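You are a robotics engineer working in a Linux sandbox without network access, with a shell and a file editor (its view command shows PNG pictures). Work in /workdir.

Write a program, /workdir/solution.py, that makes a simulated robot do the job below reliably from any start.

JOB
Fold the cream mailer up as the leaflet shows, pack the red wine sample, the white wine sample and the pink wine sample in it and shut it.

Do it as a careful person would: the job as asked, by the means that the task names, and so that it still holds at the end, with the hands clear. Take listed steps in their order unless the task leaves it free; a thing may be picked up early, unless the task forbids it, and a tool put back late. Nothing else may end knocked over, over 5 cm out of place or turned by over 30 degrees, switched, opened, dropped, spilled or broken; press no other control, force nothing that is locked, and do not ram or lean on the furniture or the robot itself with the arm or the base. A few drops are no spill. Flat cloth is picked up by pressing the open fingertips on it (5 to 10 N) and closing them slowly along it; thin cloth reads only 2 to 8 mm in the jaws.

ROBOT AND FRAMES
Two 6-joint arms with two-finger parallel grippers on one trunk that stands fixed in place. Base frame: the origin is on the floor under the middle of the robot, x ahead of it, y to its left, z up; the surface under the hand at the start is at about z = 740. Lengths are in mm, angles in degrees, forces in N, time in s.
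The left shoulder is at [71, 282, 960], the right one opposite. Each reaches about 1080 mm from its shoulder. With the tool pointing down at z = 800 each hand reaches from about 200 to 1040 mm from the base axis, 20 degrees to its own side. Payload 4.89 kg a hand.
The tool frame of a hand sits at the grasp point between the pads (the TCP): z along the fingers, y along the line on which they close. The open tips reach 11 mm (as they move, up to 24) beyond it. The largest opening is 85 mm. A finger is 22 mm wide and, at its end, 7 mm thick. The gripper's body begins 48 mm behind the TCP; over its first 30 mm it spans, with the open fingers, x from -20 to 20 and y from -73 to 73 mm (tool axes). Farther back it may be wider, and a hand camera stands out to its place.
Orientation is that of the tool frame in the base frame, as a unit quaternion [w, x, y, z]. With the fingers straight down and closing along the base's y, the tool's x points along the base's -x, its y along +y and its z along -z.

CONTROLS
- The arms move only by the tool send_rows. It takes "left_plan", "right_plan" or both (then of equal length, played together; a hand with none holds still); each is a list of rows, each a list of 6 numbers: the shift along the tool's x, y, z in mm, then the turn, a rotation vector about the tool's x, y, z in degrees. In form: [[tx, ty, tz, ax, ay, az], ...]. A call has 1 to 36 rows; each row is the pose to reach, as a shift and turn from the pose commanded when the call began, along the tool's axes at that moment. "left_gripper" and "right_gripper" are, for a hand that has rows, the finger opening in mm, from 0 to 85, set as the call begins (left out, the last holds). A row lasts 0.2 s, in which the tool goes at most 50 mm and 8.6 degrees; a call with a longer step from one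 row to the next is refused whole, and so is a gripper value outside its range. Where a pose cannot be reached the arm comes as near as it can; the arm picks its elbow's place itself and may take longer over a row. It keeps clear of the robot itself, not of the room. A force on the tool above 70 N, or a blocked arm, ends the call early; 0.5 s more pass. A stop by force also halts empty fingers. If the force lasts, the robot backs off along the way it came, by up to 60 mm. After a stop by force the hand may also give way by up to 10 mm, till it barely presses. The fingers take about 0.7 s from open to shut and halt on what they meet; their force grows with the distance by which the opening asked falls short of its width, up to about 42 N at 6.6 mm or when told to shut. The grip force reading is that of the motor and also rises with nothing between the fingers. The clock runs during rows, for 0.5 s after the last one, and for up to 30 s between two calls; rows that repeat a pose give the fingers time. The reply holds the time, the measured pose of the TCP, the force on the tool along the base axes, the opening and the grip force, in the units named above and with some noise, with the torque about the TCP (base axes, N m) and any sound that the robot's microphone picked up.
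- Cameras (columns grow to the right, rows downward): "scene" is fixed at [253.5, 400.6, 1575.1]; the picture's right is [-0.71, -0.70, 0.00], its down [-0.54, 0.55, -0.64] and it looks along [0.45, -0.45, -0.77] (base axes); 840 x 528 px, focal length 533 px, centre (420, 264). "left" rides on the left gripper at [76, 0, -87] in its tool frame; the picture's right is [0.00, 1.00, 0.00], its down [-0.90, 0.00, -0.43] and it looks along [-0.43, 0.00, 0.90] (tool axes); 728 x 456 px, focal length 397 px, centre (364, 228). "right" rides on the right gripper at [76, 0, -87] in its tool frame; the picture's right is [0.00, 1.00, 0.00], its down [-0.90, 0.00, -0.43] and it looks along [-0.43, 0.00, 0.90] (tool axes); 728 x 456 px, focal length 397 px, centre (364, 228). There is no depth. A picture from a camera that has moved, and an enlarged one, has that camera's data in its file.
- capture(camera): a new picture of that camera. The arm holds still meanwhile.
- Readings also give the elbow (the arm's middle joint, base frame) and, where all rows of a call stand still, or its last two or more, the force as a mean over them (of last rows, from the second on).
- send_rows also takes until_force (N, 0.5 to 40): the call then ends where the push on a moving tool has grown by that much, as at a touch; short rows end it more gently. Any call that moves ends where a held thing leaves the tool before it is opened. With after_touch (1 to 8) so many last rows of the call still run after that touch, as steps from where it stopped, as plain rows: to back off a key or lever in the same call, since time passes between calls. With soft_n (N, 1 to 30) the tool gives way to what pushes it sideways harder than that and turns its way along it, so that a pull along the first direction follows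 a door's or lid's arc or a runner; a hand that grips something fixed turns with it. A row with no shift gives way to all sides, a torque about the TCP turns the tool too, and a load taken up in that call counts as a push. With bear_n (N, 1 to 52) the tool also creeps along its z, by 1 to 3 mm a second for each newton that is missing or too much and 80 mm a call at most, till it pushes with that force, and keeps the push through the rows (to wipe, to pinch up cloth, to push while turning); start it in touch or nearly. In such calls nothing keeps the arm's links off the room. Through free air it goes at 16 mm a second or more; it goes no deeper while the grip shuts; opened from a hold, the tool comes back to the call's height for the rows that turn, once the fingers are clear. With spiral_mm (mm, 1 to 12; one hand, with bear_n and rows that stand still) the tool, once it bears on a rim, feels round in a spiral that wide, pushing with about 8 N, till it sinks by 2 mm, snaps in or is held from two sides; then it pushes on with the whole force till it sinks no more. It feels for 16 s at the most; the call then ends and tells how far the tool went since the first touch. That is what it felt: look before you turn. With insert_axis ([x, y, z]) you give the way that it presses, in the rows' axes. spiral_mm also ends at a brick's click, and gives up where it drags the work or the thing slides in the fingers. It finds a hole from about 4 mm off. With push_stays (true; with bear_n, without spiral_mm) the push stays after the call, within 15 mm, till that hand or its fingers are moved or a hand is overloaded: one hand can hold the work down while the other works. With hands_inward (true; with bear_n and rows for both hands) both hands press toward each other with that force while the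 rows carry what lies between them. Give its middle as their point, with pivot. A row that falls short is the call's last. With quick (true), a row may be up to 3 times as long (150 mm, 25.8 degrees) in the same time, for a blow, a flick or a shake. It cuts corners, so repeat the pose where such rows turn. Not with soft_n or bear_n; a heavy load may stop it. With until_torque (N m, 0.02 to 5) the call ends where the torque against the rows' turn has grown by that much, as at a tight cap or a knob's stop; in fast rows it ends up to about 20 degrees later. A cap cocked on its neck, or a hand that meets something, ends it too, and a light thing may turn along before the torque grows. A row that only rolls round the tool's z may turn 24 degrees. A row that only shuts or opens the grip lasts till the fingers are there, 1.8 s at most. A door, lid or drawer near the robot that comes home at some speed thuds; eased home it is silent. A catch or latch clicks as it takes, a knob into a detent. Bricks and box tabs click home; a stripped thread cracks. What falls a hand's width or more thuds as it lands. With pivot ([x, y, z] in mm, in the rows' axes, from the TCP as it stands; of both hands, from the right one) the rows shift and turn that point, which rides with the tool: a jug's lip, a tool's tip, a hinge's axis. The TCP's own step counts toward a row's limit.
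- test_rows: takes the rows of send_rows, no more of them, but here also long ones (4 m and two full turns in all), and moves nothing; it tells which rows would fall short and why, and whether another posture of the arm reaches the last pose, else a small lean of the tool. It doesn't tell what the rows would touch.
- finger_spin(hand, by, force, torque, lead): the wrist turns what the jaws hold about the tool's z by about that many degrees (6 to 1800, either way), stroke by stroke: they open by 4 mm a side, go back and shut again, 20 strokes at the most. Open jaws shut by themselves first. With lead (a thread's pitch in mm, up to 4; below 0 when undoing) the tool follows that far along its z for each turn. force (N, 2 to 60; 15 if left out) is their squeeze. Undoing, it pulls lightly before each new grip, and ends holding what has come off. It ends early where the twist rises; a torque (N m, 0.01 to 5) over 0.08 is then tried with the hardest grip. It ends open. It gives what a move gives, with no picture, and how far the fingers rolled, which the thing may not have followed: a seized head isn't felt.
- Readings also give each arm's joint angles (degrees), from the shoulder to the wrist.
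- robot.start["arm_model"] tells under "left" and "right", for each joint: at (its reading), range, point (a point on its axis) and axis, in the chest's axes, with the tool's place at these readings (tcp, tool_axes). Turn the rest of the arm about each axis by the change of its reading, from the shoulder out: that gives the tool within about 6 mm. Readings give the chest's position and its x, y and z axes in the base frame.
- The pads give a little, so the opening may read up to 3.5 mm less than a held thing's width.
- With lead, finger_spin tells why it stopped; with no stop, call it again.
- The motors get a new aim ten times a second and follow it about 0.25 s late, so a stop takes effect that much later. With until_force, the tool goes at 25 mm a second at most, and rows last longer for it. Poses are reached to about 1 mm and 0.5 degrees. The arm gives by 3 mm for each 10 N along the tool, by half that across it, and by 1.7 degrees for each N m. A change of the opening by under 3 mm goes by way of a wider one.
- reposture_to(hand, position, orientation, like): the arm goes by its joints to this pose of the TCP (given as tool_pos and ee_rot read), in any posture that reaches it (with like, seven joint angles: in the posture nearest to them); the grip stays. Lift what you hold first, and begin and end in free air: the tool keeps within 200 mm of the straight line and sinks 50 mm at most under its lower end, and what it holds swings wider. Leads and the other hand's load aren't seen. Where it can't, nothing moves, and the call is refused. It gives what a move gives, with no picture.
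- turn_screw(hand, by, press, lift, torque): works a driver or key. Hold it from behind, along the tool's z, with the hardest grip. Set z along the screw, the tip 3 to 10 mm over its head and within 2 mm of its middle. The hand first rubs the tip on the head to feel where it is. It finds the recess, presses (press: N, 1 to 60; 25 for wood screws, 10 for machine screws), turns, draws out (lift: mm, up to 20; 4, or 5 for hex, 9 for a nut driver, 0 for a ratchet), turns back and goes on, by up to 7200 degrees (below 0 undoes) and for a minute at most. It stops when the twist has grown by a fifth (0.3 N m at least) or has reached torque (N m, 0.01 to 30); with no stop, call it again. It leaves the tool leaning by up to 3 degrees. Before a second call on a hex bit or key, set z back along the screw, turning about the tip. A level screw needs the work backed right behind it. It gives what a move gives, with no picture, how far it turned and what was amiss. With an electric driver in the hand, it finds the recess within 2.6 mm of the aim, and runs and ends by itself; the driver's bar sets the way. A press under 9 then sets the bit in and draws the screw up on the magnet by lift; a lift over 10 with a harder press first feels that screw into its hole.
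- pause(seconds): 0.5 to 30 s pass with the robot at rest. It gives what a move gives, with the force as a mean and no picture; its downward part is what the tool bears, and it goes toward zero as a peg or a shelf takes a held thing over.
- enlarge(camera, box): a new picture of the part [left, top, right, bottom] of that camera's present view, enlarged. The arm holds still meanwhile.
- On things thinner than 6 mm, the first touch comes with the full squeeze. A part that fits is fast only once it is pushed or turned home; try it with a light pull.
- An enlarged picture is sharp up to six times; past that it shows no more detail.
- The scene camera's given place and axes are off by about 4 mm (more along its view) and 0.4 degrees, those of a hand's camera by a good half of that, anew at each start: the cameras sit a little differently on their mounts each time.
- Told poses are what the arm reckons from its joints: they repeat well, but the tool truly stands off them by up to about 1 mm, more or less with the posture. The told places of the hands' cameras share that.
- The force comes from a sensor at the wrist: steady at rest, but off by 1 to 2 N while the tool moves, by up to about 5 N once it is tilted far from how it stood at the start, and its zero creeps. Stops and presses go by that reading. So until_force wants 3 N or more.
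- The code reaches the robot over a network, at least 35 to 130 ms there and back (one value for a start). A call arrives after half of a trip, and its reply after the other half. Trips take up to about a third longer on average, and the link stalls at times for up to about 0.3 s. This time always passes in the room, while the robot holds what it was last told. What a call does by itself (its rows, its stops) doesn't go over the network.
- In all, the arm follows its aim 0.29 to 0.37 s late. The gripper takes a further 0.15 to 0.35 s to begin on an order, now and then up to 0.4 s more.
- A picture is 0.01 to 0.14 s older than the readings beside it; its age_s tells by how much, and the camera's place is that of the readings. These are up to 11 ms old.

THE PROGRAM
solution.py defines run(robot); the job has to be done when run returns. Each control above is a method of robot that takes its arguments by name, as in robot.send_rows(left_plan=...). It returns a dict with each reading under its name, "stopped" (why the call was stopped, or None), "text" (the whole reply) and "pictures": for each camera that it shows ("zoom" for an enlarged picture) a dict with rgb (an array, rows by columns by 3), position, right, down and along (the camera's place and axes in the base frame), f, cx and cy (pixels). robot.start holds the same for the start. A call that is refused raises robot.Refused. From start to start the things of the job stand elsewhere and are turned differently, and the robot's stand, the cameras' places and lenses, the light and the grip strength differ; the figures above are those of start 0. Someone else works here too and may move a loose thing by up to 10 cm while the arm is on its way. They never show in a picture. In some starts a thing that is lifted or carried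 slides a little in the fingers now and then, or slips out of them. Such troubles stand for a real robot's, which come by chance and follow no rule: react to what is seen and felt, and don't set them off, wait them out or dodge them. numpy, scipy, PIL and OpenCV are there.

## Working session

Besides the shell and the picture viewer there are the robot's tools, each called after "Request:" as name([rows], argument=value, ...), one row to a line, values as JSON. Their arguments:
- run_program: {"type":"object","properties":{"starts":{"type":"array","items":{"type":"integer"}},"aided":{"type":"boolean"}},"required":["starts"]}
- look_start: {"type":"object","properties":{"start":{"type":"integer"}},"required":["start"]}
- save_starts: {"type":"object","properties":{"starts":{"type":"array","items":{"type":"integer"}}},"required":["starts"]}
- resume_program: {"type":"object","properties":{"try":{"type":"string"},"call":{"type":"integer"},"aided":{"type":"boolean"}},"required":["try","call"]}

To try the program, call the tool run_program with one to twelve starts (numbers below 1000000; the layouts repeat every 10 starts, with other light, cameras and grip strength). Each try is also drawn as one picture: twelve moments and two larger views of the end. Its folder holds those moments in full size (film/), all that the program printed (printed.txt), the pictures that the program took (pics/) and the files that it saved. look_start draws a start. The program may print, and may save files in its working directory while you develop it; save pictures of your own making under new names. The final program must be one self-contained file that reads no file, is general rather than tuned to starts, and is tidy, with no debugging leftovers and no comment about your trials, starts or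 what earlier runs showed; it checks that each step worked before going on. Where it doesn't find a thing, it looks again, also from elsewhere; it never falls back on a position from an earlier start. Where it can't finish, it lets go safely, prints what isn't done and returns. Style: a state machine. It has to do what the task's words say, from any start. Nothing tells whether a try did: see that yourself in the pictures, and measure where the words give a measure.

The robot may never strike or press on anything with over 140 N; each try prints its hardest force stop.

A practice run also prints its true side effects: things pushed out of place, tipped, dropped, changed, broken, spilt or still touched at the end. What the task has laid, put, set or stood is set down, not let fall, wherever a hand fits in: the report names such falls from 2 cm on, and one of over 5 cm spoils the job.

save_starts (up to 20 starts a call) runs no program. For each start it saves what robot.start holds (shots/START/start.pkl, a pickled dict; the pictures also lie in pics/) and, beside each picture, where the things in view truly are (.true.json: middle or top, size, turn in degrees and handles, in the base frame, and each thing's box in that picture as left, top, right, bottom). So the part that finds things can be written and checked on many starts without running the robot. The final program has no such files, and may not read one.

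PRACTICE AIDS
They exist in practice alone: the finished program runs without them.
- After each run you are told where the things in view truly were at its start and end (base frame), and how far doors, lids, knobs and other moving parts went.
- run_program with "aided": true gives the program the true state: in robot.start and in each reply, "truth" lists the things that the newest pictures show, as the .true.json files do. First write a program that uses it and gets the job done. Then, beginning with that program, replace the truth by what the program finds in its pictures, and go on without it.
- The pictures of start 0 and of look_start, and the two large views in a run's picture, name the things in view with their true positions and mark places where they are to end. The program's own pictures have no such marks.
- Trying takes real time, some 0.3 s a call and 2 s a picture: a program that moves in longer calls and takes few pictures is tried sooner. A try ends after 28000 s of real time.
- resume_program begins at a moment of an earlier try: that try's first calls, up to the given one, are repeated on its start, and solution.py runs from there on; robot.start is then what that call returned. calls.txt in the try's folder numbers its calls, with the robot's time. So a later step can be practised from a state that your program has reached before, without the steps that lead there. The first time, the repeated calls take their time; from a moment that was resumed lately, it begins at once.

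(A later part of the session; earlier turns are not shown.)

```bash
cd /workdir/dev; cat pk.py; cat r3.py; cat dbg.py
```

```text
BERTHS = (-62, 62, 0)                               # where the bottles lie across the box
BODY = -9.0                                         # middle of a bottle's body, from the middle of its length


class Packing:
    def grasp(self, bottle, end, pitch, height=0):
        """The tool pose on a lying bottle; the camera is toward this end, and the hand leans that way."""
        z = vec(0, -end * sind(pitch), -cosd(pitch))
        return bottle @ pose(vec(0, BODY, height + 3 + 11 * sind(pitch)) - tip_length(46) * z, axes(z, end * Y))

    def pick(self, side, bottle, end, pitch):
        a = self.arms
        over = lambda height: self.grasp(bottle, end, pitch, height)
        a.move(side, [over(110), over(25)], grip=70)
        a.move(side, [over(0)], speed=10)
        a.move(side, [over(0)], grip=0)
        a.move(side, [over(35)], speed=15)

    def lay(self, side, end, pitch, berth):
        a = self.arms
        u = np.clip(berth, -30, 30)
        lying = lambda u: self.box @ pose((u, 4, 3), turn(Z, 90 + 90 * end))
        over = lambda u, height: self.grasp(lying(u), end, pitch, height)
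        v = apply(inv(self.box), a.aim[side][:3, 3])[1]
        wide = pose(self.box[:3, 1] * v) @ over(side * 280, 35)
        a.carrying = True
        kept = a.move(side, [wide, over(side * 250, 35), over(side * 190, 80), over(u, 80), over(u, 12)], speed=35)
        a.carrying = False
        if not kept:
            return False
        a.move(side, [over(u, -0.5)], speed=4, rest=1)
        a.move(side, [a.aim[side]], grip=51, rest=3)
        if u != berth:
            way = np.sign(berth)
            finger = lambda u, height: self.at(side, vec(side * u, -2, height), tilted(78, 0), -Y)
            a.move(side, [over(u, 26)], speed=12)
            a.move(side, [finger(u - way * 40, 30)] * 3 + [finger(u - way * 40, 8), finger(berth - way * 34, 8),
                                                         finger(berth - way * 40, 8)], grip=0, speed=10)
        else:
            a.move(side, [over(u, 26)], speed=12)
        return a.move(side, [over(0, 100), over(side * 280, 100)])


HINGE = vec(65.0, 66.3)                             # the lid's crease (v, height): the back wall leans out a little
UPRIGHT = 97
LID = 113.3


def on_lid(opening, along, inward, u=0.0):
    """A point that rides with the lid, when that stands open by this angle."""
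    return vec(u, HINGE[0] - along * cosd(opening) - inward * sind(opening),
               HINGE[1] + along * sind(opening) - inward * cosd(opening))


def on_flap(opening, fold, along, outward, u=0.0):
    return on_lid(opening, LID + along * cosd(fold) + outward * sind(fold), along * sind(fold) - outward * cosd(fold), u)


class Shutting:
    def on_flap_edge(self, side, along, gap=3, opening=UPRIGHT, fold=0):
        """The fingers astride the tuck flap, their tips this far from its crease."""
        z = (on_flap(opening, fold, 0, 0) - on_flap(opening, fold, 1, 0)) * cosd(30) - X * sind(30)
        return self.at(side, on_flap(opening, fold, along, 0, 10 + along / 2), z, X, gap)

    def hold_lid(self, side):
        a = self.arms
        clear = self.on_flap_edge(side, 85, 45)
        a.move(side, [pose(self.box[:3, 0] * side * 150) @ clear, clear, self.on_flap_edge(side, 20)], grip=45)
        a.move(side, [a.aim[side]], grip=0)

    def leave_lid(self, side):
        a = self.arms
        clear = self.on_flap_edge(side, 85, 45)
        a.move(side, [a.aim[side]], grip=45, rest=2)
        a.move(side, [clear, pose(self.box[:3, 0] * side * 200) @ clear])

    def wing(self, side):
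        a = self.arms

        def push(angle, radius=43, along=68):
            out, inward = swing(angle, radius) - (0, SKIN)
            heading = 90 + np.interp(angle, (0, 60, 150), (12, 0, -18))
            return self.touch(side, on_lid(UPRIGHT, along, inward, 92 + out), vec(-sind(angle), -cosd(angle), 0), tilted(35, heading), -Y)
        a.move(side, [push(-20, 150, 120), push(-20, 100), push(-20)], grip=0)
        a.move(side, [push(t) for t in [*range(0, 161, 10), 168]], speed=12, rest=1)
        a.move(side, [push(t) for t in (150, 125, 100, 75)] + [push(70, 90), self.at(side, vec(270, -20, 200), tilted(50, 90), -Y)], speed=25)
        a.look('scene', side, tag='wing')

    def backstop(self, room=1.0, u=25, height=48):
        """The right fingertips behind the back wall."""
        return self.touch(RIGHT, vec(u, 65.5 + room, height), -Y, tilted(30, 108), -Y)

    def crease_flap(self):
        """Bends the held flap forward, while the other hand keeps the box from sliding back."""
        a = self.arms
        hold = lambda fold, give, along=20, gap=3: self.on_flap_edge(LEFT, along, gap, UPRIGHT - give, fold)
        a.move(RIGHT, [self.backstop(25, 190, 90), self.backstop(14)], grip=0)
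        a.move(RIGHT, [self.backstop()], speed=6)
        a.move(LEFT, [hold(t, min(t, 7)) for t in range(5, 96, 5)], speed=20, rest=1)
        a.look('scene', RIGHT, tag='flap bent')
        a.move(LEFT, [hold(t, (t - 48) / 6.5) for t in (85, 72, 60, 50)], speed=20)
        a.move(LEFT, [a.aim[LEFT]], grip=35, rest=2)
        a.move(LEFT, [hold(50, 0, 95, 35)])
        a.look('scene', RIGHT, tag='flap')

    def before_flap(self, opening, fold, along, room=0):
        """The left fingertips on the outside of the flap."""
        normal = on_flap(opening, fold, 0, 0) - on_flap(opening, fold, 0, 1)
        z = tilted(min(opening + 15, 85), 0) * cosd(20) - X * sind(20)
        return self.touch(LEFT, on_flap(opening, fold, along, SKIN + room, -22), normal, z, X)

    def close_lid(self):
        a, flap = self.arms, self.before_flap
        top = lambda opening, room=0: self.touch(RIGHT, on_lid(opening, 75, -SKIN - room, 20), -Z, tilted(55, 100), -Y)
        a.move(LEFT, [flap(UPRIGHT, 48, 48, 70), flap(UPRIGHT, 48, 48, 14)], grip=0)
        a.move(LEFT, [flap(*p) for p in ((96, 50, 48), (93, 60, 47), (90, 70, 45), (86, 80, 42), (83, 90, 39), (80, 102, 37))], speed=12, rest=1)
        a.look('scene', LEFT, tag='flap in')
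        for span in ((75, 70, 65, 60), (54, 48, 42, 36), (32, 28, 24)):
            a.move(LEFT, [flap(t, 102, 37) for t in span], speed=8, rest=1)
            a.look('scene', LEFT, tag=f'lid {span[-1]}')
        a.move(RIGHT, [self.backstop(15, 40, 120), top(24, 25)], speed=25)
        a.move(RIGHT, [top(20)], speed=6)
        a.look('scene', LEFT, tag='held')
        a.move(LEFT, [flap(24, 102, 30, 35)], speed=15)
        a.look('scene', LEFT, tag='let go')
        if not MOCK and a.truth['tf']['now'] < 80: return
        a.move(RIGHT, [top(t) for t in (15, 10, 5, 0, -3)], speed=5, rest=2)
        a.look('scene', RIGHT, LEFT, tag='pressed')
        a.move(RIGHT, [a.shifted(RIGHT, 100 * Z)], speed=20)
        a.look('scene', RIGHT, LEFT, tag='shut')
        a.robot.pause(seconds=10)
        a.look('scene', RIGHT, LEFT, tag='shut')

class Job(Folding,Packing,Shutting): pass
def run(robot):
    f=Job(); a=f.arms=Dbg(robot); f.edge=606
    a.look('scene',RIGHT); a.B=f.box=a.box()
    if MOCK: a.play({LEFT:[f.on_flap_edge(LEFT,20)],RIGHT:[f.at(RIGHT,vec(270, -20, 200), tilted(50, 90), -Y)]},{LEFT:0,RIGHT:0})
    f.crease_flap();  a.B=f.box=a.box(); f.close_lid()

import time, pickle
MOCK=False
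np.set_printoptions(precision=1, suppress=True, linewidth=250)
class Dbg(Arms):
    def __init__(s,robot):
        super().__init__(robot); s.truth={}; s.n=0; s.t0=time.time(); s.B=np.eye(4); s.log=[]; s.take(robot.start); s.tag=''
    def take(s,r):
        ab=lambda n:'base' if n=='cream mailer' else 'lid' if n=='cream mailer lid' else ''.join(w[0] for w in n.split()[2:]) if n.startswith('cream mailer ') else n.split()[0]
        s.fresh={ab(t['name']):t for t in r.get('truth') or []}; s.truth.update(s.fresh)
    def box(s):
        m=s.truth['base']; return pose([m['centre'][0],m['centre'][1],740],turn(Z,m['yaw']))
    def look(s,*cams,tag=''):
        F={}
        for c in cams:
            r=s.robot.capture(camera=NAME.get(c,c)); s.n+=1; s.take(r); F.update(s.fresh)
        b=F.get('base')
        print(f'#{s.n} LOOK',tag,' '.join(f"{n}={t['now']:.0f}" for n,t in sorted(F.items()) if 'now' in t), b and (b['centre'],b['yaw'],b['tilt']))
        s.log.append(dict(n=s.n,tag=tag,B=s.box() if 'base' in s.truth else s.B,A={n:t['now'] for n,t in s.truth.items() if 'now' in t},H={NAME[h]:(s.measured(h),float(s.read(h,'finger_gap'))) for h in NAME}))
        if not MOCK: pickle.dump(s.log,open('log.pkl','wb'))
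        return r
    def note(s):
        s.n+=1; r=s.reply
        if MOCK: return
        extra=[l for l in r['text'].split('\n') if not any(l.startswith(k) for k in('time_s','left_','right_','chest','left joints allow','right joints allow'))]
        Bi=inv(s.B); o=f"#{s.n} t={r['time_s']} ({time.time()-s.t0:.0f})"
        for h in NAME:
            P=s.measured(h); g=float(s.read(h,'finger_gap'))
            o+=f" | {NAME[h][0]}{apply(Bi@P,[0,0,tip_length(min(g,85))])} F{Bi[:3,:3]@s.read(h,'force')} g{g}"
        print(o,[e[:150] for e in extra] or '')
        if r['stopped'] and not s.allow and 'left the tool' not in r['stopped'] and 'as was asked' not in r['stopped'] or 'out of reach' in r['text']:
            s.look('scene',LEFT,RIGHT,tag='ABORT'); raise SystemExit
    allow=False
```

```bash
cd /workdir/dev; cat st.py; cat r1.py; cat r2.py
```

```text
HALF_WIDTH, HALF_LENGTH, WALL = 58.5, 103.2, 65.2   # creases of the floor; height of a wall
SKIN = 1.5                                          # half the card's thickness
OVERHANG = 30.0
MIDDLE = vec(0, 50, 0)
TRAILING_EDGES = ((88.5, 258, -1, 0), (205, -55, 0, 1), (-205, 55, 0, -1), (-155, -86, 1, 0), (149, 192, -1, 0), (115, -121, 0, 1))


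def heading_of(matrix):
    return np.degrees(np.arctan2(matrix[1, 0], matrix[0, 0]))


def tilted(elevation, heading):
    """A way of pointing: `elevation` below level, `heading` from +v toward -u."""
    return vec(-sind(heading) * cosd(elevation), cosd(heading) * cosd(elevation), -sind(elevation))


def swing(angle, radius):
    """Where the outer face of a panel is, `radius` from its crease: (outward, up)."""
    return vec(radius * cosd(angle) + SKIN * sind(angle), SKIN + radius * sind(angle) - SKIN * cosd(angle))


class Folding:
    def at(self, side, point, z, x, gap=0, corner=(0, 0)):
        """The tool pose that puts the fingertips at a point of the box; written for the right hand."""
        mirror = vec(side, 1, 1)
        rotation = axes(mirror * z, mirror * x)
        tip = vec(corner[0], side * corner[1], tip_length(gap))
        return self.box @ pose(mirror * point - rotation @ tip, rotation)

    def touch(self, side, point, way, z, x):
        """The pose in which the shut fingers' leading corner is at `point` when they push along `way`."""
        along = axes(z, x).T @ unit(way)
        return self.at(side, point, z, x, 0, np.clip(3 * along[:2], -1, 1) * (11, 7))

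    def parked(self, side):
        return self.at(side, vec(270, -60, 210), -Z, -Y)

    def hold_floor(self, side, lengthwise=False):
        if lengthwise:
            gap, hold = 50, lambda h: self.at(side, vec(30, 19, h), -Z, -Y, 50)
        else:
            gap, hold = 32, lambda h: self.at(side, vec(42, 0, h), tilted(72, 90), X, 32, (11, 0))
        self.arms.move(side, [hold(130), hold(8)], grip=gap)
        self.arms.press(side, 26)

    def let_go(self, side):
        a = self.arms
        a.unpress(side)
        a.move(side, [a.shifted(side, 115 * Z), self.parked(side)])

    def sliding(self, side, points):
        """How many of these points an upright fingertip can follow at table height, without running into the table's edge."""
        beyond = points[:, 0] - self.edge
        near = np.hypot(points[:, 0] - 60, points[:, 1] + side * 420) < 905
        climbing = np.r_[abs(beyond[0]) < 20, (np.diff(beyond) > 0) & (beyond[1:] > -20) & (beyond[:-1] < 15)]
        return int(np.cumprod(near & ~climbing).sum())

    def feel_table(self, side, low):
        """Lowers a fingertip to the table; gives the height at which it slides with a light push."""
        a = self.arms
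        if low[0, 3] < self.edge:
            a.move(side, [low])
            return -5
        a.move(side, [low], speed=2, until_force=3)
        return a.measured(side)[2, 3] - tip_length(0) - TABLE - 0.5

    def route(self, goal):
        return [blend(self.box, goal, share, MIDDLE) for share in np.linspace(0, 1, 9)]

    def can_pull(self, goal):
        nooks = np.array([[apply(p, (side * 165, 70, 0)) for side in NAME] for p in self.route(goal)])
        forward = np.einsum('psk,pk->ps', nooks[:-1] - nooks[1:], [p[:3, 1] for p in self.route(goal)[1:]])
        return forward.min() > -0.1 and all(self.sliding(s, nooks[:, i]) == len(nooks) for i, s in enumerate(NAME))

    def pull_blank(self, goal):
        """Pulls the flat blank to the goal with a fingertip in the nook behind each side wall."""
        a = self.arms

        def finger(side, blank, room, height):
            return blank @ pose([side * (162 + room), 71 + room, height + tip_length(0)], axes(-Z, -Y))
        a.play({s: [finger(s, self.box, 7, 90), finger(s, self.box, 7, 6)] for s in NAME}, {LEFT: 0, RIGHT: 0})
        level = {s: self.feel_table(s, finger(s, self.box, 7, -5)) for s in NAME}
        a.play({s: [finger(s, p, 0.7, level[s]) for p in self.route(goal)] for s in NAME}, speed=16, rest=1)
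        a.play({s: [finger(s, goal, 6, 3), finger(s, goal, 6, 130)] for s in NAME})
        self.last = goal

    def turn_blank(self, degrees):
        """Pins the blank's middle with one hand and pushes an edge round it with the other."""
        a = self.arms
        sense = np.sign(degrees)
        spun = [self.box @ pose(MIDDLE) @ pose((0, 0, 0), turn(Z, t)) @ pose(-MIDDLE)
                for t in np.linspace(0, degrees, int(abs(degrees) / 4) + 2)]

        def stroke(side, point, way):
            tips = np.array([apply(p, point - 15 * way) for p in spun])
            aside = np.cumprod(side * (apply(self.box, MIDDLE) - tips)[:, 1] > 100).sum()
            return spun[:min(aside, self.sliding(side, tips))]
        edges = [(vec(sense * u, v, 0), vec(sense * du, dv, 0)) for u, v, du, dv in TRAILING_EDGES]
        side, point, way = max(((s, *e) for s in NAME for e in edges), key=lambda c: len(stroke(*c)))
        poses = stroke(side, point, way)
        print('turn', side, point, len(poses), len(spun))
        if len(poses) < 2:
            raise Setback('no edge of the blank can be pushed round')
        x = max((X, -X, Y, -Y), key=lambda d: -(poses[len(poses) // 2][:3, :3] @ d)[0])
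        half = 11 if abs(x @ way) > 0.5 else 7
        finger = lambda blank, room, height: blank @ pose(point - way * (half + room) + (height + tip_length(0)) * Z, axes(-Z, x))
        slant = vec(0, -side * 0.4, -1)
        pin = lambda height: pose(apply(self.box, MIDDLE) + (height + 4) * Z - tip_length(0) * unit(slant), axes(slant, -X))
        a.play({side: [finger(self.box, 10, 90), finger(self.box, 10, 6)], -side: [pin(90), pin(7)]}, {LEFT: 0, RIGHT: 0})
        a.press(-side, 14)
        level = self.feel_table(side, finger(self.box, 10, -5))
        a.move(side, [finger(p, 0, level) for p in poses], speed=18, rest=1)
        a.unpress(-side)
        a.play({side: [finger(poses[-1], 8, 4), finger(poses[-1], 8, 130)], -side: [pin(15), pin(130)]})
        self.last = poses[-1]

    def under_front(self, u, out, up, elevation=35, heading=12, angle=0):
        return self.touch(LEFT, vec(u, -out, up), vec(0, sind(angle), cosd(angle)), tilted(elevation, heading), -Z)

    def loosen_back(self):
        a = self.arms
        hold = lambda h: self.at(RIGHT, vec(15, 84, h), -Z, -Y, 80)
        lift = lambda angle: self.under_front(35, *(swing(angle, 165) - (HALF_WIDTH, 0)), angle=angle)
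        a.play({RIGHT: [hold(120), hold(8)],
                LEFT: [self.under_front(80, 145, 60, 55, 20), self.under_front(35, 145, -18)]}, {LEFT: 0, RIGHT: 80})
        a.press(RIGHT, 26)
        a.move(LEFT, [lift(-7)] + [lift(t) for t in range(0, 61, 5)], speed=18)
        a.move(LEFT, [lift(t) for t in range(50, 9, -10)] + [self.under_front(35, 145, 20)])

    def behind_lid(self, angle, radius=130, u=122, elevation=None, heading=None):
        """The right fingertip on the outside of the back wall or lid, when these stand at this angle."""
        out, up = swing(angle, radius)
        roll = min(angle, 90)
        way = tilted(elevation or 25 + max(0, angle - 50) / 3, heading or 90 + max(0, angle - 40) / 3)
        return self.touch(RIGHT, vec(u, HALF_WIDTH + out, up), vec(0, -sind(angle), cosd(angle)), way,
                          vec(0, -sind(roll), cosd(roll)))

    def back_wall(self):
        a, push = self.arms, self.behind_lid
        hold = lambda v, h: self.at(LEFT, vec(5, v, h), tilted(38, 0), -Z, 70, (11, 0))
        low = lambda t, u=80: push(t, 55, u, 42 + max(0, t - 100) / 4, 105 - max(0, t - 100) / 3)
        aside = self.at(RIGHT, vec(200, 130, 160), tilted(50, 80), -Y)
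        a.unpress(RIGHT)
        a.play({RIGHT: [a.shifted(RIGHT, 130 * Z), aside],
                LEFT: [self.under_front(20, 140, 110), hold(-8, 70)]}, {LEFT: 70})
        a.move(LEFT, [hold(-8, 8)], speed=15)
        a.press(LEFT, 30)
        a.move(RIGHT, [push(30, u=200), push(10, u=175), push(10)], grip=0, speed=30)
        a.move(RIGHT, [push(t) for t in range(20, 101, 10)] + [push(100, 130, 80, 42, 110), low(98)], speed=20)
        a.move(RIGHT, [low(t) for t in (106, 114, 122, 130, 136, 140)], speed=12, rest=1)
        a.move(RIGHT, [low(t) for t in (120, 100, 80, 65)] + [low(65, 200), aside], speed=25)
        a.unpress(LEFT)
        a.play({LEFT: [hold(-40, 30), self.under_front(30, 140, 40), self.under_front(60, 145, -18)],
                RIGHT: [self.at(RIGHT, vec(230, 0, 160), tilted(70, 80), -Y)]}, {LEFT: 0})

    def before_front(self, angle):
        out, up = swing(angle, 51)
        share = max(0, angle - 40) / 100
        return self.under_front(60, HALF_WIDTH + out, up, 35 + 17 * share, 12 + 18 * share, angle)

    def front_wall(self):
        a, push = self.arms, self.before_front
        self.hold_floor(RIGHT, lengthwise=True)
        a.move(LEFT, [push(t) for t in [-18, *range(0, 141, 10), 142]], speed=15, rest=1)
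        a.move(LEFT, [push(t) for t in (120, 100, 80, 60)] + [self.under_front(140, 100, 110, 55, 50)])
        a.look('scene', tag='front up')

    def ears(self, side):
        a = self.arms
        for end in (-1, 1):
            def push(angle, radius=43, rise=0):
                out, inward = swing(angle, radius) - (0, SKIN)
                lean, height = 68, np.interp(angle, (0, 90), (33, 21))
                v = HALF_WIDTH + height * cosd(lean) - inward * sind(lean)
                up = SKIN + height * sind(lean) + inward * cosd(lean)
                normal = vec(-sind(angle), -end * cosd(angle), 0)
                heading = 90 + end * np.interp(angle, (0, 60, 150), (12, 0, -18))
                return self.touch(side, vec(100 + out, end * v, up + rise), normal, tilted(35, heading), -Y)
            start = [push(-20, 110, 60), push(-20, 100), push(-20)]
            a.move(side, start, grip=0)
            a.move(side, [push(t) for t in range(0, 161, 10)], speed=10, rest=1)
            a.move(side, [push(t) for t in (130, 100, 70)] + [push(50, 60), self.at(side, vec(200, 0, 90), tilted(35, 90), -Y)])
        a.look(side, tag='ears')

    def outer_wall(self, side):
        a = self.arms

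        def push(angle, v=-40):
            out, up = swing(angle, 105)
            return self.touch(side, vec(HALF_LENGTH + out, v, up), vec(-sind(angle), 0, cosd(angle)), tilted(35, 15), -Z)
        a.move(side, [self.at(side, vec(215, -85, 70), tilted(55, 20), -Y), push(-9, -75), push(-9)], grip=0)
        a.move(side, [push(t) for t in range(0, 97, 8)], speed=15, rest=1)
        a.look('scene', -side, tag='outer pushed')
        a.move(side, [push(t) for t in (80, 60, 40, 30)] + [push(30, -80)])
        a.look('scene', -side, tag='outer')

    def stand_walls(self, side):
        """Bears on the top edges of two ears and draws them together: that stands the front and back walls upright."""
        a = self.arms
        over = lambda height, gap: self.at(side, vec(np.interp(gap, (18, 78), (98, 105)), 0, height), -Z, X, gap)
        a.move(side, [over(140, 78), over(76, 78)], grip=78)
        a.move(side, [over(66, 78)], speed=4)
        for gap, height in ((66, 63), (54, 60), (42, 57), (30, 53), (18, 49.5)):
            a.move(side, [over(height, gap)], grip=gap, rest=1)

    def inner_finger(self, side, u, up, elevation=90, gap=52):
        """The pose in which the inner finger's pad edge is at (u, up)."""
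        return self.at(side, vec(u, 0, up), tilted(elevation, 90), -Y, gap, (0, gap / 2))

    def roll_wall(self, side):
        a = self.arms
        finger = lambda *place: self.inner_finger(side, *place)

        def rising(angle):
            out, up = swing(angle, 115) + 7 * vec(sind(angle), -cosd(angle))
            return finger(HALF_LENGTH + out, up, 35)

        def over(angle):
            radius = 46
            return finger(HALF_LENGTH - radius * sind(angle) + 9 * cosd(angle),
                          WALL + SKIN + radius * cosd(angle) + 2 * sind(angle), 35 + 55 * angle / 90)
        a.move(side, [finger(275, 130, 35), finger(255, 75, 35), rising(31)], grip=52)
        a.move(side, [rising(t) for t in range(36, 91, 9)] + [over(t) for t in range(0, 91, 10)], speed=12)
        a.move(side, [finger(57, 55), finger(57, 28)], speed=6)

    def lock_wall(self, side):
        a = self.arms
        for gap, u, up in ((44, 60, 21), (36, 68, 14), (28, 75, 10), (18, 84, 9), (0, 94.5, 9)):
            a.move(side, [self.inner_finger(side, u, up, 90, max(gap, 10))], grip=gap, rest=2)
            if gap < 20: a.look(-side, tag=f'gap {gap}')

    def carry_box(self, goal):
        a = self.arms
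        move = goal @ inv(self.box)
        a.play({s: [a.shifted(s, 4 * Z), pose(4 * Z) @ move @ a.aim[s], move @ a.aim[s]] for s in NAME}, speed=20, rest=1)
        self.box = goal

    def seat_walls(self):
        a = self.arms
        top = lambda height, gap=0: {s: [self.at(s, vec(98, 0, height), -Z, -Y, gap)] for s in NAME}
        a.play(top(10, 30), {s: 30 for s in NAME}, rest=3)
        a.play(top(85, 30))
        a.play(top(73), {s: 0 for s in NAME}, rest=3)
        a.play(top(63.5), speed=2, rest=2)
        a.look('scene', LEFT, RIGHT, tag='seated')
        a.play(top(130))
def place(f,a):
    y0={753:-60,736:-130,756:140,714:60,766:-10,861:-40,754:20,740:20,724:-30,836:60}[int(f.box[0,3])]
    goal=pose([f.edge+OVERHANG,y0,740],turn(Z,-90))
    for i in range(7):
        d,t=apart(f.box,goal)
        if d<8 and t<2: break
        if f.can_pull(goal): f.pull_blank(goal)
        else: f.turn_blank((-90-heading_of(f.box)+180)%360-180)
        if MOCK: a.robot.B=f.last
        a.look(RIGHT,LEFT,tag='shoved'); a.B=f.box=a.box()
def run(robot):
    f=Folding(); a=f.arms=Dbg(robot); a.B=f.box=a.box(); f.edge=670 if abs(f.box[0,3]-861)<3 else 606
    far=f.box[0,3]>800
    place(f,a)
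    if far and not MOCK: return
    f.loosen_back(); f.back_wall(); a.B=f.box=a.box(); f.front_wall()
    a.B=f.box=a.box(); f.ears(LEFT)
    f.let_go(RIGHT); a.move(LEFT,[f.parked(LEFT)]); a.look('scene'); a.B=f.box=a.box()
    f.hold_floor(LEFT); f.ears(RIGHT); f.outer_wall(RIGHT); a.move(RIGHT,[f.at(RIGHT,vec(260,-90,150),tilted(55,20),-Y),f.parked(RIGHT)])
    f.let_go(LEFT); a.look('scene'); a.B=f.box=a.box()
    f.hold_floor(RIGHT); f.outer_wall(LEFT); a.move(LEFT,[f.at(LEFT,vec(260,-90,150),tilted(55,20),-Y),f.parked(LEFT)])
    a.unpress(RIGHT); a.move(RIGHT,[a.shifted(RIGHT,115*Z)]); a.look('scene',RIGHT); a.B=f.box=a.box()
    f.stand_walls(RIGHT)

def run(robot):
    f=Folding(); a=f.arms=Dbg(robot); f.edge=606
    a.look(RIGHT); a.B=f.box=a.box()
    if MOCK: a.move(LEFT,[f.inner_finger(LEFT,57,28)],grip=52); a.move(RIGHT,[f.at(RIGHT,vec(98,0,50),-Z,X,18)],grip=18)
    f.lock_wall(LEFT)
    a.move(RIGHT,[a.shifted(RIGHT,80*Z),f.at(RIGHT,vec(190,-10,190),-Z,X-Y)])
    a.look('scene',RIGHT,tag='left locked'); a.B=f.box=a.box()
    f.roll_wall(RIGHT); a.look(LEFT,tag='down'); f.lock_wall(RIGHT)
    f.carry_box(pose([90,0,0])@f.box); a.B=f.box
    f.seat_walls()
    a.look('scene',LEFT,RIGHT,tag='done')
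```

```bash
cd /workdir/dev; cat mk.sh tm.py mock.py dr.py last.sh; cat model.py
```

```text
#!/bin/bash
cd /workdir/dev; cat "$@" > ../solution.py; python3 -m py_compile ../solution.py
import sys; sys.path.insert(0,'/workdir'); sys.path.insert(0,'/workdir/dev')
import numpy as np, solution as S, mock, model as M, pickle
LAY=[(753,-89,-110),(736,-152,-91),(756,189,-65),(714,83,-84),(766,79,-130),(861,-40,129),(754,69,-52),(740,-12,-75),(724,-12,-71),(836,54,55)]
k=int(sys.argv[1]); x,y,t=LAY[k] if len(sys.argv)<4 else eval(sys.argv[3])
r=mock.Mock(M.T([x,y,740],M.rot(M.Z,t)),verbose=sys.argv[2:3]==['v']); r.edge=670 if k==5 else 606
logs=[]
old=S.Dbg.__init__
def init(s,robot): old(s,robot); logs.append(s.log)
S.Dbg.__init__=init
S.MOCK=True; S.run(r); print('time',r.t); pickle.dump(logs[0],open('/workdir/dev/mocklog.pkl','wb'))
"""kinematic stand-in for the robot: checks reach / clearances of every row"""
import sys, numpy as np, pickle
import model as M
from scipy.spatial.transform import Rotation as Rot
class Mock:
    mock=True
    class Refused(Exception): pass
    def __init__(s,B,verbose=True):
        s.B=B; s.P={'left':M.T([600,330,1000],M.frame(-M.Z,-M.X)),'right':M.T([600,-250,1040],M.frame(-M.Z,-M.X))}; s.g={'left':85,'right':85}
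        s.t=0; s.n=0; s.A={}; s.verbose=verbose; s.q={h:M.ik(h,P)['q'] for h,P in s.P.items()}; s.ims=[]; s.start=s.reply()
    def reply(s):
        r={'stopped':None,'text':'','time_s':s.t,'pictures':{}}
        for h,P in s.P.items():
            x,y,z,w=Rot.from_matrix(P[:3,:3]).as_quat()
            r.update({h+'_tool_pos':P[:3,3],h+'_ee_rot':[w,x,y,z],h+'_force':[0,0,0],h+'_finger_gap':s.g[h],h+'_finger_force':0})
        r['truth']=[{'name':'cream mailer','centre':list(s.B[:3,3]),'yaw':np.degrees(np.arctan2(s.B[1,0],s.B[0,0])),'tilt':0}]
        return r
    def pause(s,seconds): s.n+=1; return s.reply()
    def capture(s,camera): s.n+=1; return s.reply()
    def send_rows(s,**k):
        s.n+=1; P0=dict(s.P); hs=[h for h in P0 if h+'_plan' in k]; N=len(k[hs[0]+'_plan'])
        for h in hs: s.g[h]=k.get(h+'_gripper',s.g[h])
        W=dict(D=0,q5=90,q6=0,dq=0,gg=999,aa=999,tab=999,arm=999,q3=0); bad=''
        for i in range(N):
            for h in hs:
                r=k[h+'_plan'][i]; P=P0[h]@M.T(r[:3],Rot.from_rotvec(r[3:],degrees=True).as_matrix())
                d,a=M.dist(s.P[h],P)
                if d>50 or a>8.6: bad+=' STEP'
                s.P[h]=P; K=M.ik(h,P); q=K['q']
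                if not K['ok']: bad+=f' UNREACH{i}'
                W['D']=max(W['D'],K['D']); W['q5']=min(W['q5'],q[4],180-q[4]); W['q6']=max(W['q6'],abs(q[5])); W['q3']=max(W['q3'],q[2]); W['dq']=max(W['dq'],abs(q-s.q[h]).max()); s.q[h]=q
                p=M.tf(P,np.vstack(M.gripper(s.g[h])[2:])); p=p[p[:,0]>s.edge-3]
                if len(p): W['tab']=min(W['tab'],p[:,2].min()-740)
                W['arm']=min(W['arm'],min([min(a[2],b[2])-r-740 for a,b,r in K['caps'] if max(a[0],b[0])+r>s.edge]+[999]))
            if i%3==0 or i==N-1:
                R=M.check(s.B,{h:(s.P[h],s.g[h]) for h in s.P},quiet=True); W['gg']=min(W['gg'],R['gg']); W['aa']=min(W['aa'],R['aa'])
        if 'bear_n' in k or 'until_force' in k:
            for h in hs:
                z=M.tf(s.P[h],np.vstack(M.gripper(s.g[h])))[:,2].min()
                if z<760: s.P[h]=M.T([0,0,(743 if 'bear_n' in k else 740)-z])@s.P[h]
        s.t+=N*.2+.6
        warn=bad or W['D']>800 or W['q5']<15 or W['q6']>165 or W['dq']>20 or W['gg']<15 or W['aa']<15 or W['tab']<-1 or W['arm']<25
        if s.verbose or warn: print(f"#{s.n} t={s.t:.0f} {'+'.join(hs)} {N}rows",' '.join(f'{a}={b:.0f}' for a,b in W.items()),'<<<<'+bad if warn else '')
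        r=s.reply()
        if 'until_force' in k: r['stopped']='force'
        return r
"""draw logged moments: dr.py logfile idx[:k=v,...] ..."""
import sys,pickle; from model import *
L=pickle.load(open(sys.argv[1],'rb')); ims=[]
if len(sys.argv)==2:
    for i,l in enumerate(L): print(i,l['n'],l['tag'])
    sys.exit()
for a in sys.argv[2:]:
    i,_,o=a.partition(':'); l=L[int(i)]; A=dict(l['A'])
    for kv in filter(None,o.split(',')): k,v=kv.split('='); A[k]=float(v)
    check(l['B'],l['H'],A,tag=l['tag'])
    ims+=[draw(l['B'],l['H'],A,tag=l['tag'],eye=e,arms=False,size=(460,380),sc=1.0) for e in((-.6,-1,.7),(1,0,0.001),(0.001,-1,0.001))]
sheet(ims)
#!/bin/bash
# last.sh cols scale [pattern]
cd /workdir; date; d=$(ls -d runs/* | tail -1); echo $d
python3 dev/mont.py m ${1:-3} ${2:-0.6} $(ls $d/pics/*${3}*.png | grep -v 000_)
"""Offline model: arms, grippers, mailer; reach, clearance and drawing."""
import numpy as np, cv2
from scipy.spatial import cKDTree, ConvexHull
from lib0 import *
def ik(h,P):
    """joint angles + link points, usual posture. returns None when out of reach"""
    m=1 if h=='left' else -1
    M=np.diag([1,m,1.]); p=M@P[:3,3]; z=M@P[:3,2]; x=M@P[:3,0]
    wc=p-242*z; S=V(60,420,960); d=wc-S; r=np.hypot(d[0],d[1])
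    if r<135: return None
    a=np.arctan2(d[1],d[0])+np.arcsin(134/r)
    f=V(np.cos(a),np.sin(a),0); n=V(-np.sin(a),np.cos(a),0)
    j5=np.cross(z,n); s5=np.linalg.norm(j5); j5/=s5
    w2=wc-100*j5; w1=w2+127*n
    rr=(w1-S)@f; hh=w1[2]-960; D=np.hypot(rr,hh)
    c=(D*D-425**2-392**2)/(2*425*392)
    ok=c<np.cos(np.radians(2)); c=min(c,1)
    q3=np.arccos(c); q2=np.arctan2(rr,hh)-np.arctan2(392*np.sin(q3),425+392*np.cos(q3))
    el=S-7*n+425*(f*np.sin(q2)+Z*np.cos(q2))
    q4=np.degrees(q2+q3)+90-np.degrees(np.arctan2(j5@f,j5[2]))
    q4=(q4+66)%360-66
    q5=np.degrees(np.arctan2(s5,-z@n))
    ref=-j5; q6=np.degrees(np.arctan2(np.cross(ref,x)@z,ref@x))
    q=V(-np.degrees(a),np.degrees(q2),np.degrees(q3),q4,q5,q6)
    caps=[(S-138*n,el-131*n,56),(el-150*n,el+30*n,60),(el,w1,42),(w1+50*n,w2,43),(w2-55*j5,wc,43),(wc-58*z,wc+100*z,43)]
    return dict(q=q,D=D,ok=ok and abs(q6)<175 and q4<273 and q5<170,caps=[(M@u,M@v,r) for u,v,r in caps])
def boxv(x0,x1,y0,y1,z0,z1): return np.array([[x,y,z] for x in(x0,x1) for y in(y0,y1) for z in(z0,z1)],float)
def prism(w,yz): return np.array([[x,y,z] for x in(-w,w) for y,z in yz],float)
def bar(w,a,b,r):
    t=np.radians(np.arange(0,360,45)); return prism(w,[(c[0]+r*np.cos(k),c[1]+r*np.sin(k)) for c in(a,b) for k in t])
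def tipz(g): return -77.5+np.sqrt(57.5**2-(g/2-5.5)**2)+44.5
def gripper(g):
    y=g/2; t=tipz(g); parts=[]
    al=np.arcsin(37/57.5)-np.arcsin((y-5.5)/57.5)
    drv=(30.6+31.5*np.cos(al)+3.76*np.sin(al),-83.5+31.5*np.sin(al)-3.76*np.cos(al))
    side=[boxv(-11,11,y,y+7,t-37.5,t),prism(8,[(y+7,t-5),(y+12,t-7),(y+14.5,t-37),(y+7,t-37)]),
          bar(13.5,(y+7.7,t-44.5),(y+25.7,t-51),6.5),bar(13.5,(y+25.7,t-51),drv,6),bar(19.5,(y+7.7,t-44.5),(13.2,-77.5),6),bar(12,drv,(30.6,-83.5),7)]
    for s in side: parts+=[s,s*[1,-1,1]]
    k=np.radians(np.arange(0,360,30))
    parts.append(boxv(-30,30,-42,42,-95,-70))
    parts.append(np.array([[38*np.cos(a),38*np.sin(a),z] for a in k for z in(-142,-90)]))
    Rc=frame([-.43,0,.9],[.9,0,.43])
    parts.append(boxv(-15,15,-22,22,-28,0)@Rc.T+[76,0,-87])
    parts.append(bar(6,(0,0),(0,0),6)+[0,0,0]) ; parts[-1]=np.array([[x,yy,z] for x,z in((36,-135),(36,-123),(82,-108),(82,-120)) for yy in(-6,6)],float)
    parts.append(boxv(-60,-36,-18,18,-122,-80))
    return parts
def sample(v,step=2.5):
    H=ConvexHull(v); out=[]
    for tri in v[H.simplices]:
        n=int(max(np.linalg.norm(tri-np.roll(tri,1,0),axis=1))/step)+1
        i,j=np.mgrid[0:n+1,0:n+1]; m=i+j<=n
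        out.append(tri[0]+np.outer(i[m]/n,tri[1]-tri[0])+np.outer(j[m]/n,tri[2]-tri[0]))
    P=np.vstack(out); return P[np.unique(np.round(P/step*1.5),axis=0,return_index=True)[1]]
_c={}
def gpts(g):
    g=round(g)
    if g not in _c:
        L=[sample(v,2.5 if i<12 else 5) for i,v in enumerate(gripper(g))]
        _c[g]=(np.vstack(L),np.concatenate([[i]*len(l) for i,l in enumerate(L)]))
    return _c[g]
PN=['pad','pad','back','back','foll','foll','coup','coup','spr','spr','drv','drv','palm','base','cam','arm','plug']
def sym(h): return h+[(-u,v) for u,v in h[::-1]]
EAR=[(100,61.5),(151,61.5),(155,66),(155,106),(130,120),(100,122)]
PAN={'base':(None,None,None,sym([(103.2,-58.5),(103.2,58.5)])),
 'fw':('base',(0,-58.5),(-1,0),sym([(100,-58.5),(100,-123.7)])),
 'bw':('base',(0,58.5),(1,0),sym([(100,58.5),(100,123.7)])),
 'lid':('bw',(0,123.7),(1,0),sym([(93,123.7),(93,237)])),
 'tf':('lid',(0,237),(1,0),sym([(88.5,237),(88.5,279),(82,292),(69,297.5)]))}
for c,m in(('r',1),('l',-1)):
    f=lambda L,k=1:[(m*u,k*v) for u,v in L]
    PAN[c+'fe']=('fw',(100*m,0),(0,-m),f(EAR,-1)); PAN[c+'be']=('bw',(100*m,0),(0,-m),f(EAR))
    PAN[c+'ow']=('base',(103.2*m,0),(0,-m),f([(103.2,-60),(168.3,-60),(168.3,60),(103.2,60)]))
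    PAN[c+'wt']=(c+'ow',(168.3*m,0),(0,-m),f([(168.3,-56.7),(175.1,-56.7),(175.1,56.7),(168.3,56.7)]))
    PAN[c+'iw']=(c+'wt',(175.1*m,0),(0,-m),f([(175.1,-56.4),(239,-53.5),(239,53.5),(175.1,56.4)]))
    PAN[c+'lw']=('lid',(92*m,0),(0,-m),f([(92,126),(101,127),(111,131),(121,138),(141,161),(149,174),(149,211),(92,231)]))
def ptf(n,A):
    par,pv,ax,_=PAN[n]
    if par is None: return np.eye(4)
    R=rot([*ax,0],A.get(n,0)); p=V(*pv,1.5)
    return ptf(par,A)@T(p-R@p,R)
def ppt(n,A,u,v,z=1.5): return (ptf(n,A)@[u,v,z,1])[:3]
def panels(A): return {n:np.array([[u,v,z,1] for u,v in PAN[n][3] for z in(0.1,2.9)])@ptf(n,A).T[:,:3] for n in PAN}
def pdist(n,A,pts):
    """distance from points (box frame) to a panel"""
    I=inv(ptf(n,A)); q=pts@I[:3,:3].T+I[:3,3]; E=ConvexHull(np.array(PAN[n][3],float)).equations
    e=(q[:,:2]@E[:,:2].T+E[:,2]).max(1); zz=np.abs(q[:,2]-1.5)-1.4
    return np.where((e>0)|(zz>0),np.hypot(np.maximum(e,0),np.maximum(zz,0)),np.maximum(e,zz))
def tf(P,pts): return pts@P[:3,:3].T+P[:3,3]
def segd(pts,a,b):
    d=b-a; t=np.clip((pts-a)@d/(d@d),0,1); return np.linalg.norm(pts-a-np.outer(t,d),axis=1)
def check(B,hands,A=None,near=6,tag='',quiet=False):
    """hands: {h:(pose in base frame, gap)}"""
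    o=tag; K={}; G={}; res={}
    for h,(P,g) in hands.items():
        k=K[h]=ik(h,P); pts,lab=gpts(g); G[h]=W=tf(P,pts); Q=tf(inv(B),W)
        o+=f" | {h[0]} {'' if k['ok'] else 'UNREACH '}D{k['D']:.0f} q{np.round(k['q']).astype(int)}"
        zmin=min(min(a[2],b[2])-r for a,b,r in k['caps'])-740
        if zmin<25: o+=f' ARMLOW {zmin:.0f}'
        i=Q[:,2].argmin()
        if Q[i,2]<near: o+=f' table:{PN[lab[i]]}{Q[i,2]:.1f}'
        if A is not None:
            for n in PAN:
                d=pdist(n,A,Q); i=d.argmin(); res[h,n]=d[i]
                if d[i]<near: o+=f' {n}:{PN[lab[i]]}{d[i]:.1f}'
    if len(hands)==2:
        gg=cKDTree(G['left'][::3]).query(G['right'][::3])[0].min(); aa=1e9
        for h,k in(('left','right'),('right','left')):
            for a,b,r in K[h]['caps']:
                aa=min(aa,segd(G[k][::10],a,b).min()-r)
                for c,d,r2 in K[k]['caps']: aa=min(aa,segd(np.linspace(c,d,15),a,b).min()-r-r2)
        o+=f' | grips {gg:.0f} arms {aa:.0f}'; res['gg']=gg; res['aa']=aa
    res['text']=o
    if not quiet: print(o)
    return res
def draw(B,hands,A,eye=(-.6,-1,.7),sc=1.3,size=(560,460),c=(0,20,70),arms=True,tag=''):
    objs=[(v,(225,205,150) if n[-1]!='e' else (230,170,120)) for n,v in panels(A).items()]
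    for h,(P,g) in hands.items():
        col=(90,110,200) if h=='left' else (200,90,90)
        objs+=[(tf(inv(B)@P,v),col) for v in gripper(g)]
        if arms:
            for a,b,r in ik(h,P)['caps'][2:]:
                F=frame(b-a,[.3,.5,.7]); k=np.radians(np.arange(0,360,30)); ring=np.outer(np.cos(k),F[:,0])*r+np.outer(np.sin(k),F[:,1])*r
                objs.append((tf(inv(B),np.vstack([a+ring,b+ring])),tuple(.5*x+110 for x in col)))
    e=unit(eye); rt=unit(np.cross(Z,e)) if abs(e[2])<.999 else X; up=np.cross(e,rt); W,H=size
    im=np.full((H,W,3),245,np.uint8); zb=np.full((H,W),-1e9); ids=np.zeros((H,W),int)
    for oi,(v,col) in enumerate(objs):
        Hh=ConvexHull(v); q=np.c_[W/2+sc*(v-c)@rt,H/2-sc*(v-c)@up,(v-c)@e]
        for s,eq in zip(Hh.simplices,Hh.equations):
            if eq[:3]@e<1e-3: continue
            t=q[s]; x0,y0=np.maximum(t[:,:2].min(0).astype(int),0); x1,y1=np.minimum(t[:,:2].max(0).astype(int)+2,[W,H])
            if x1<=x0 or y1<=y0: continue
            try: Mi=inv(np.c_[t[:,:2],np.ones(3)])
            except Exception: continue
            xx,yy=np.meshgrid(np.arange(x0,x1),np.arange(y0,y1)); w=np.stack([xx,yy,xx*0+1],-1)@Mi
            z=w@t[:,2]; m=(w>-1e-6).all(-1)&(z>zb[y0:y1,x0:x1])
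            zb[y0:y1,x0:x1][m]=z[m]; ids[y0:y1,x0:x1][m]=oi+1
            im[y0:y1,x0:x1][m]=np.array(col)*(.55+.45*abs(eq[:3]@unit(e+[.2,.1,.8])))
    im[1:][ids[1:]!=ids[:-1]]=30; im[:,1:][ids[:,1:]!=ids[:,:-1]]=30
    cv2.putText(im,tag,(5,16),0,.5,(0,0,0),1); return im
def sheet(ims,cols=3,name='v'):
    while len(ims)%cols: ims=ims+[ims[0]*0]
    cv2.imwrite(f'/workdir/pics/{name}.png',np.vstack([np.hstack(ims[i:i+cols]) for i in range(0,len(ims),cols)])[:,:,::-1])
def tipP(B,p,z,x,pt=(0,0,24)):
    R=frame(z,x); return B@T(V(*p)-R@V(*pt),R)
if __name__=='__main__':
    print(ik('left',T([701.2,334.7,991.5],frame(-Z,-X)))['q'],ik('right',T([721.8,13.2,765.9],q2R([-0.013,-0.05,0.971,0.231])))['q'],ik('left',T([685.6,351,766.1],q2R([-0.002,-0.052,0.999,0])))['q'])
    B=T([714,83,740],rot(Z,-84)); ims=[]
    for th in (0,90,130):
        A={'fw':th}; p=ppt('fw',A,-20,-123 if th==0 else -112,0)
        H={'left':(tipP(B,p,[0.2,.1+th/200,-1],-Y,(-11,0,24)),0),'right':(tipP(B,[0,5,8],[-.55,-.2,-1],-Y),0)}
        check(B,H,A); ims.append(draw(B,H,A))
    sheet(ims)
```

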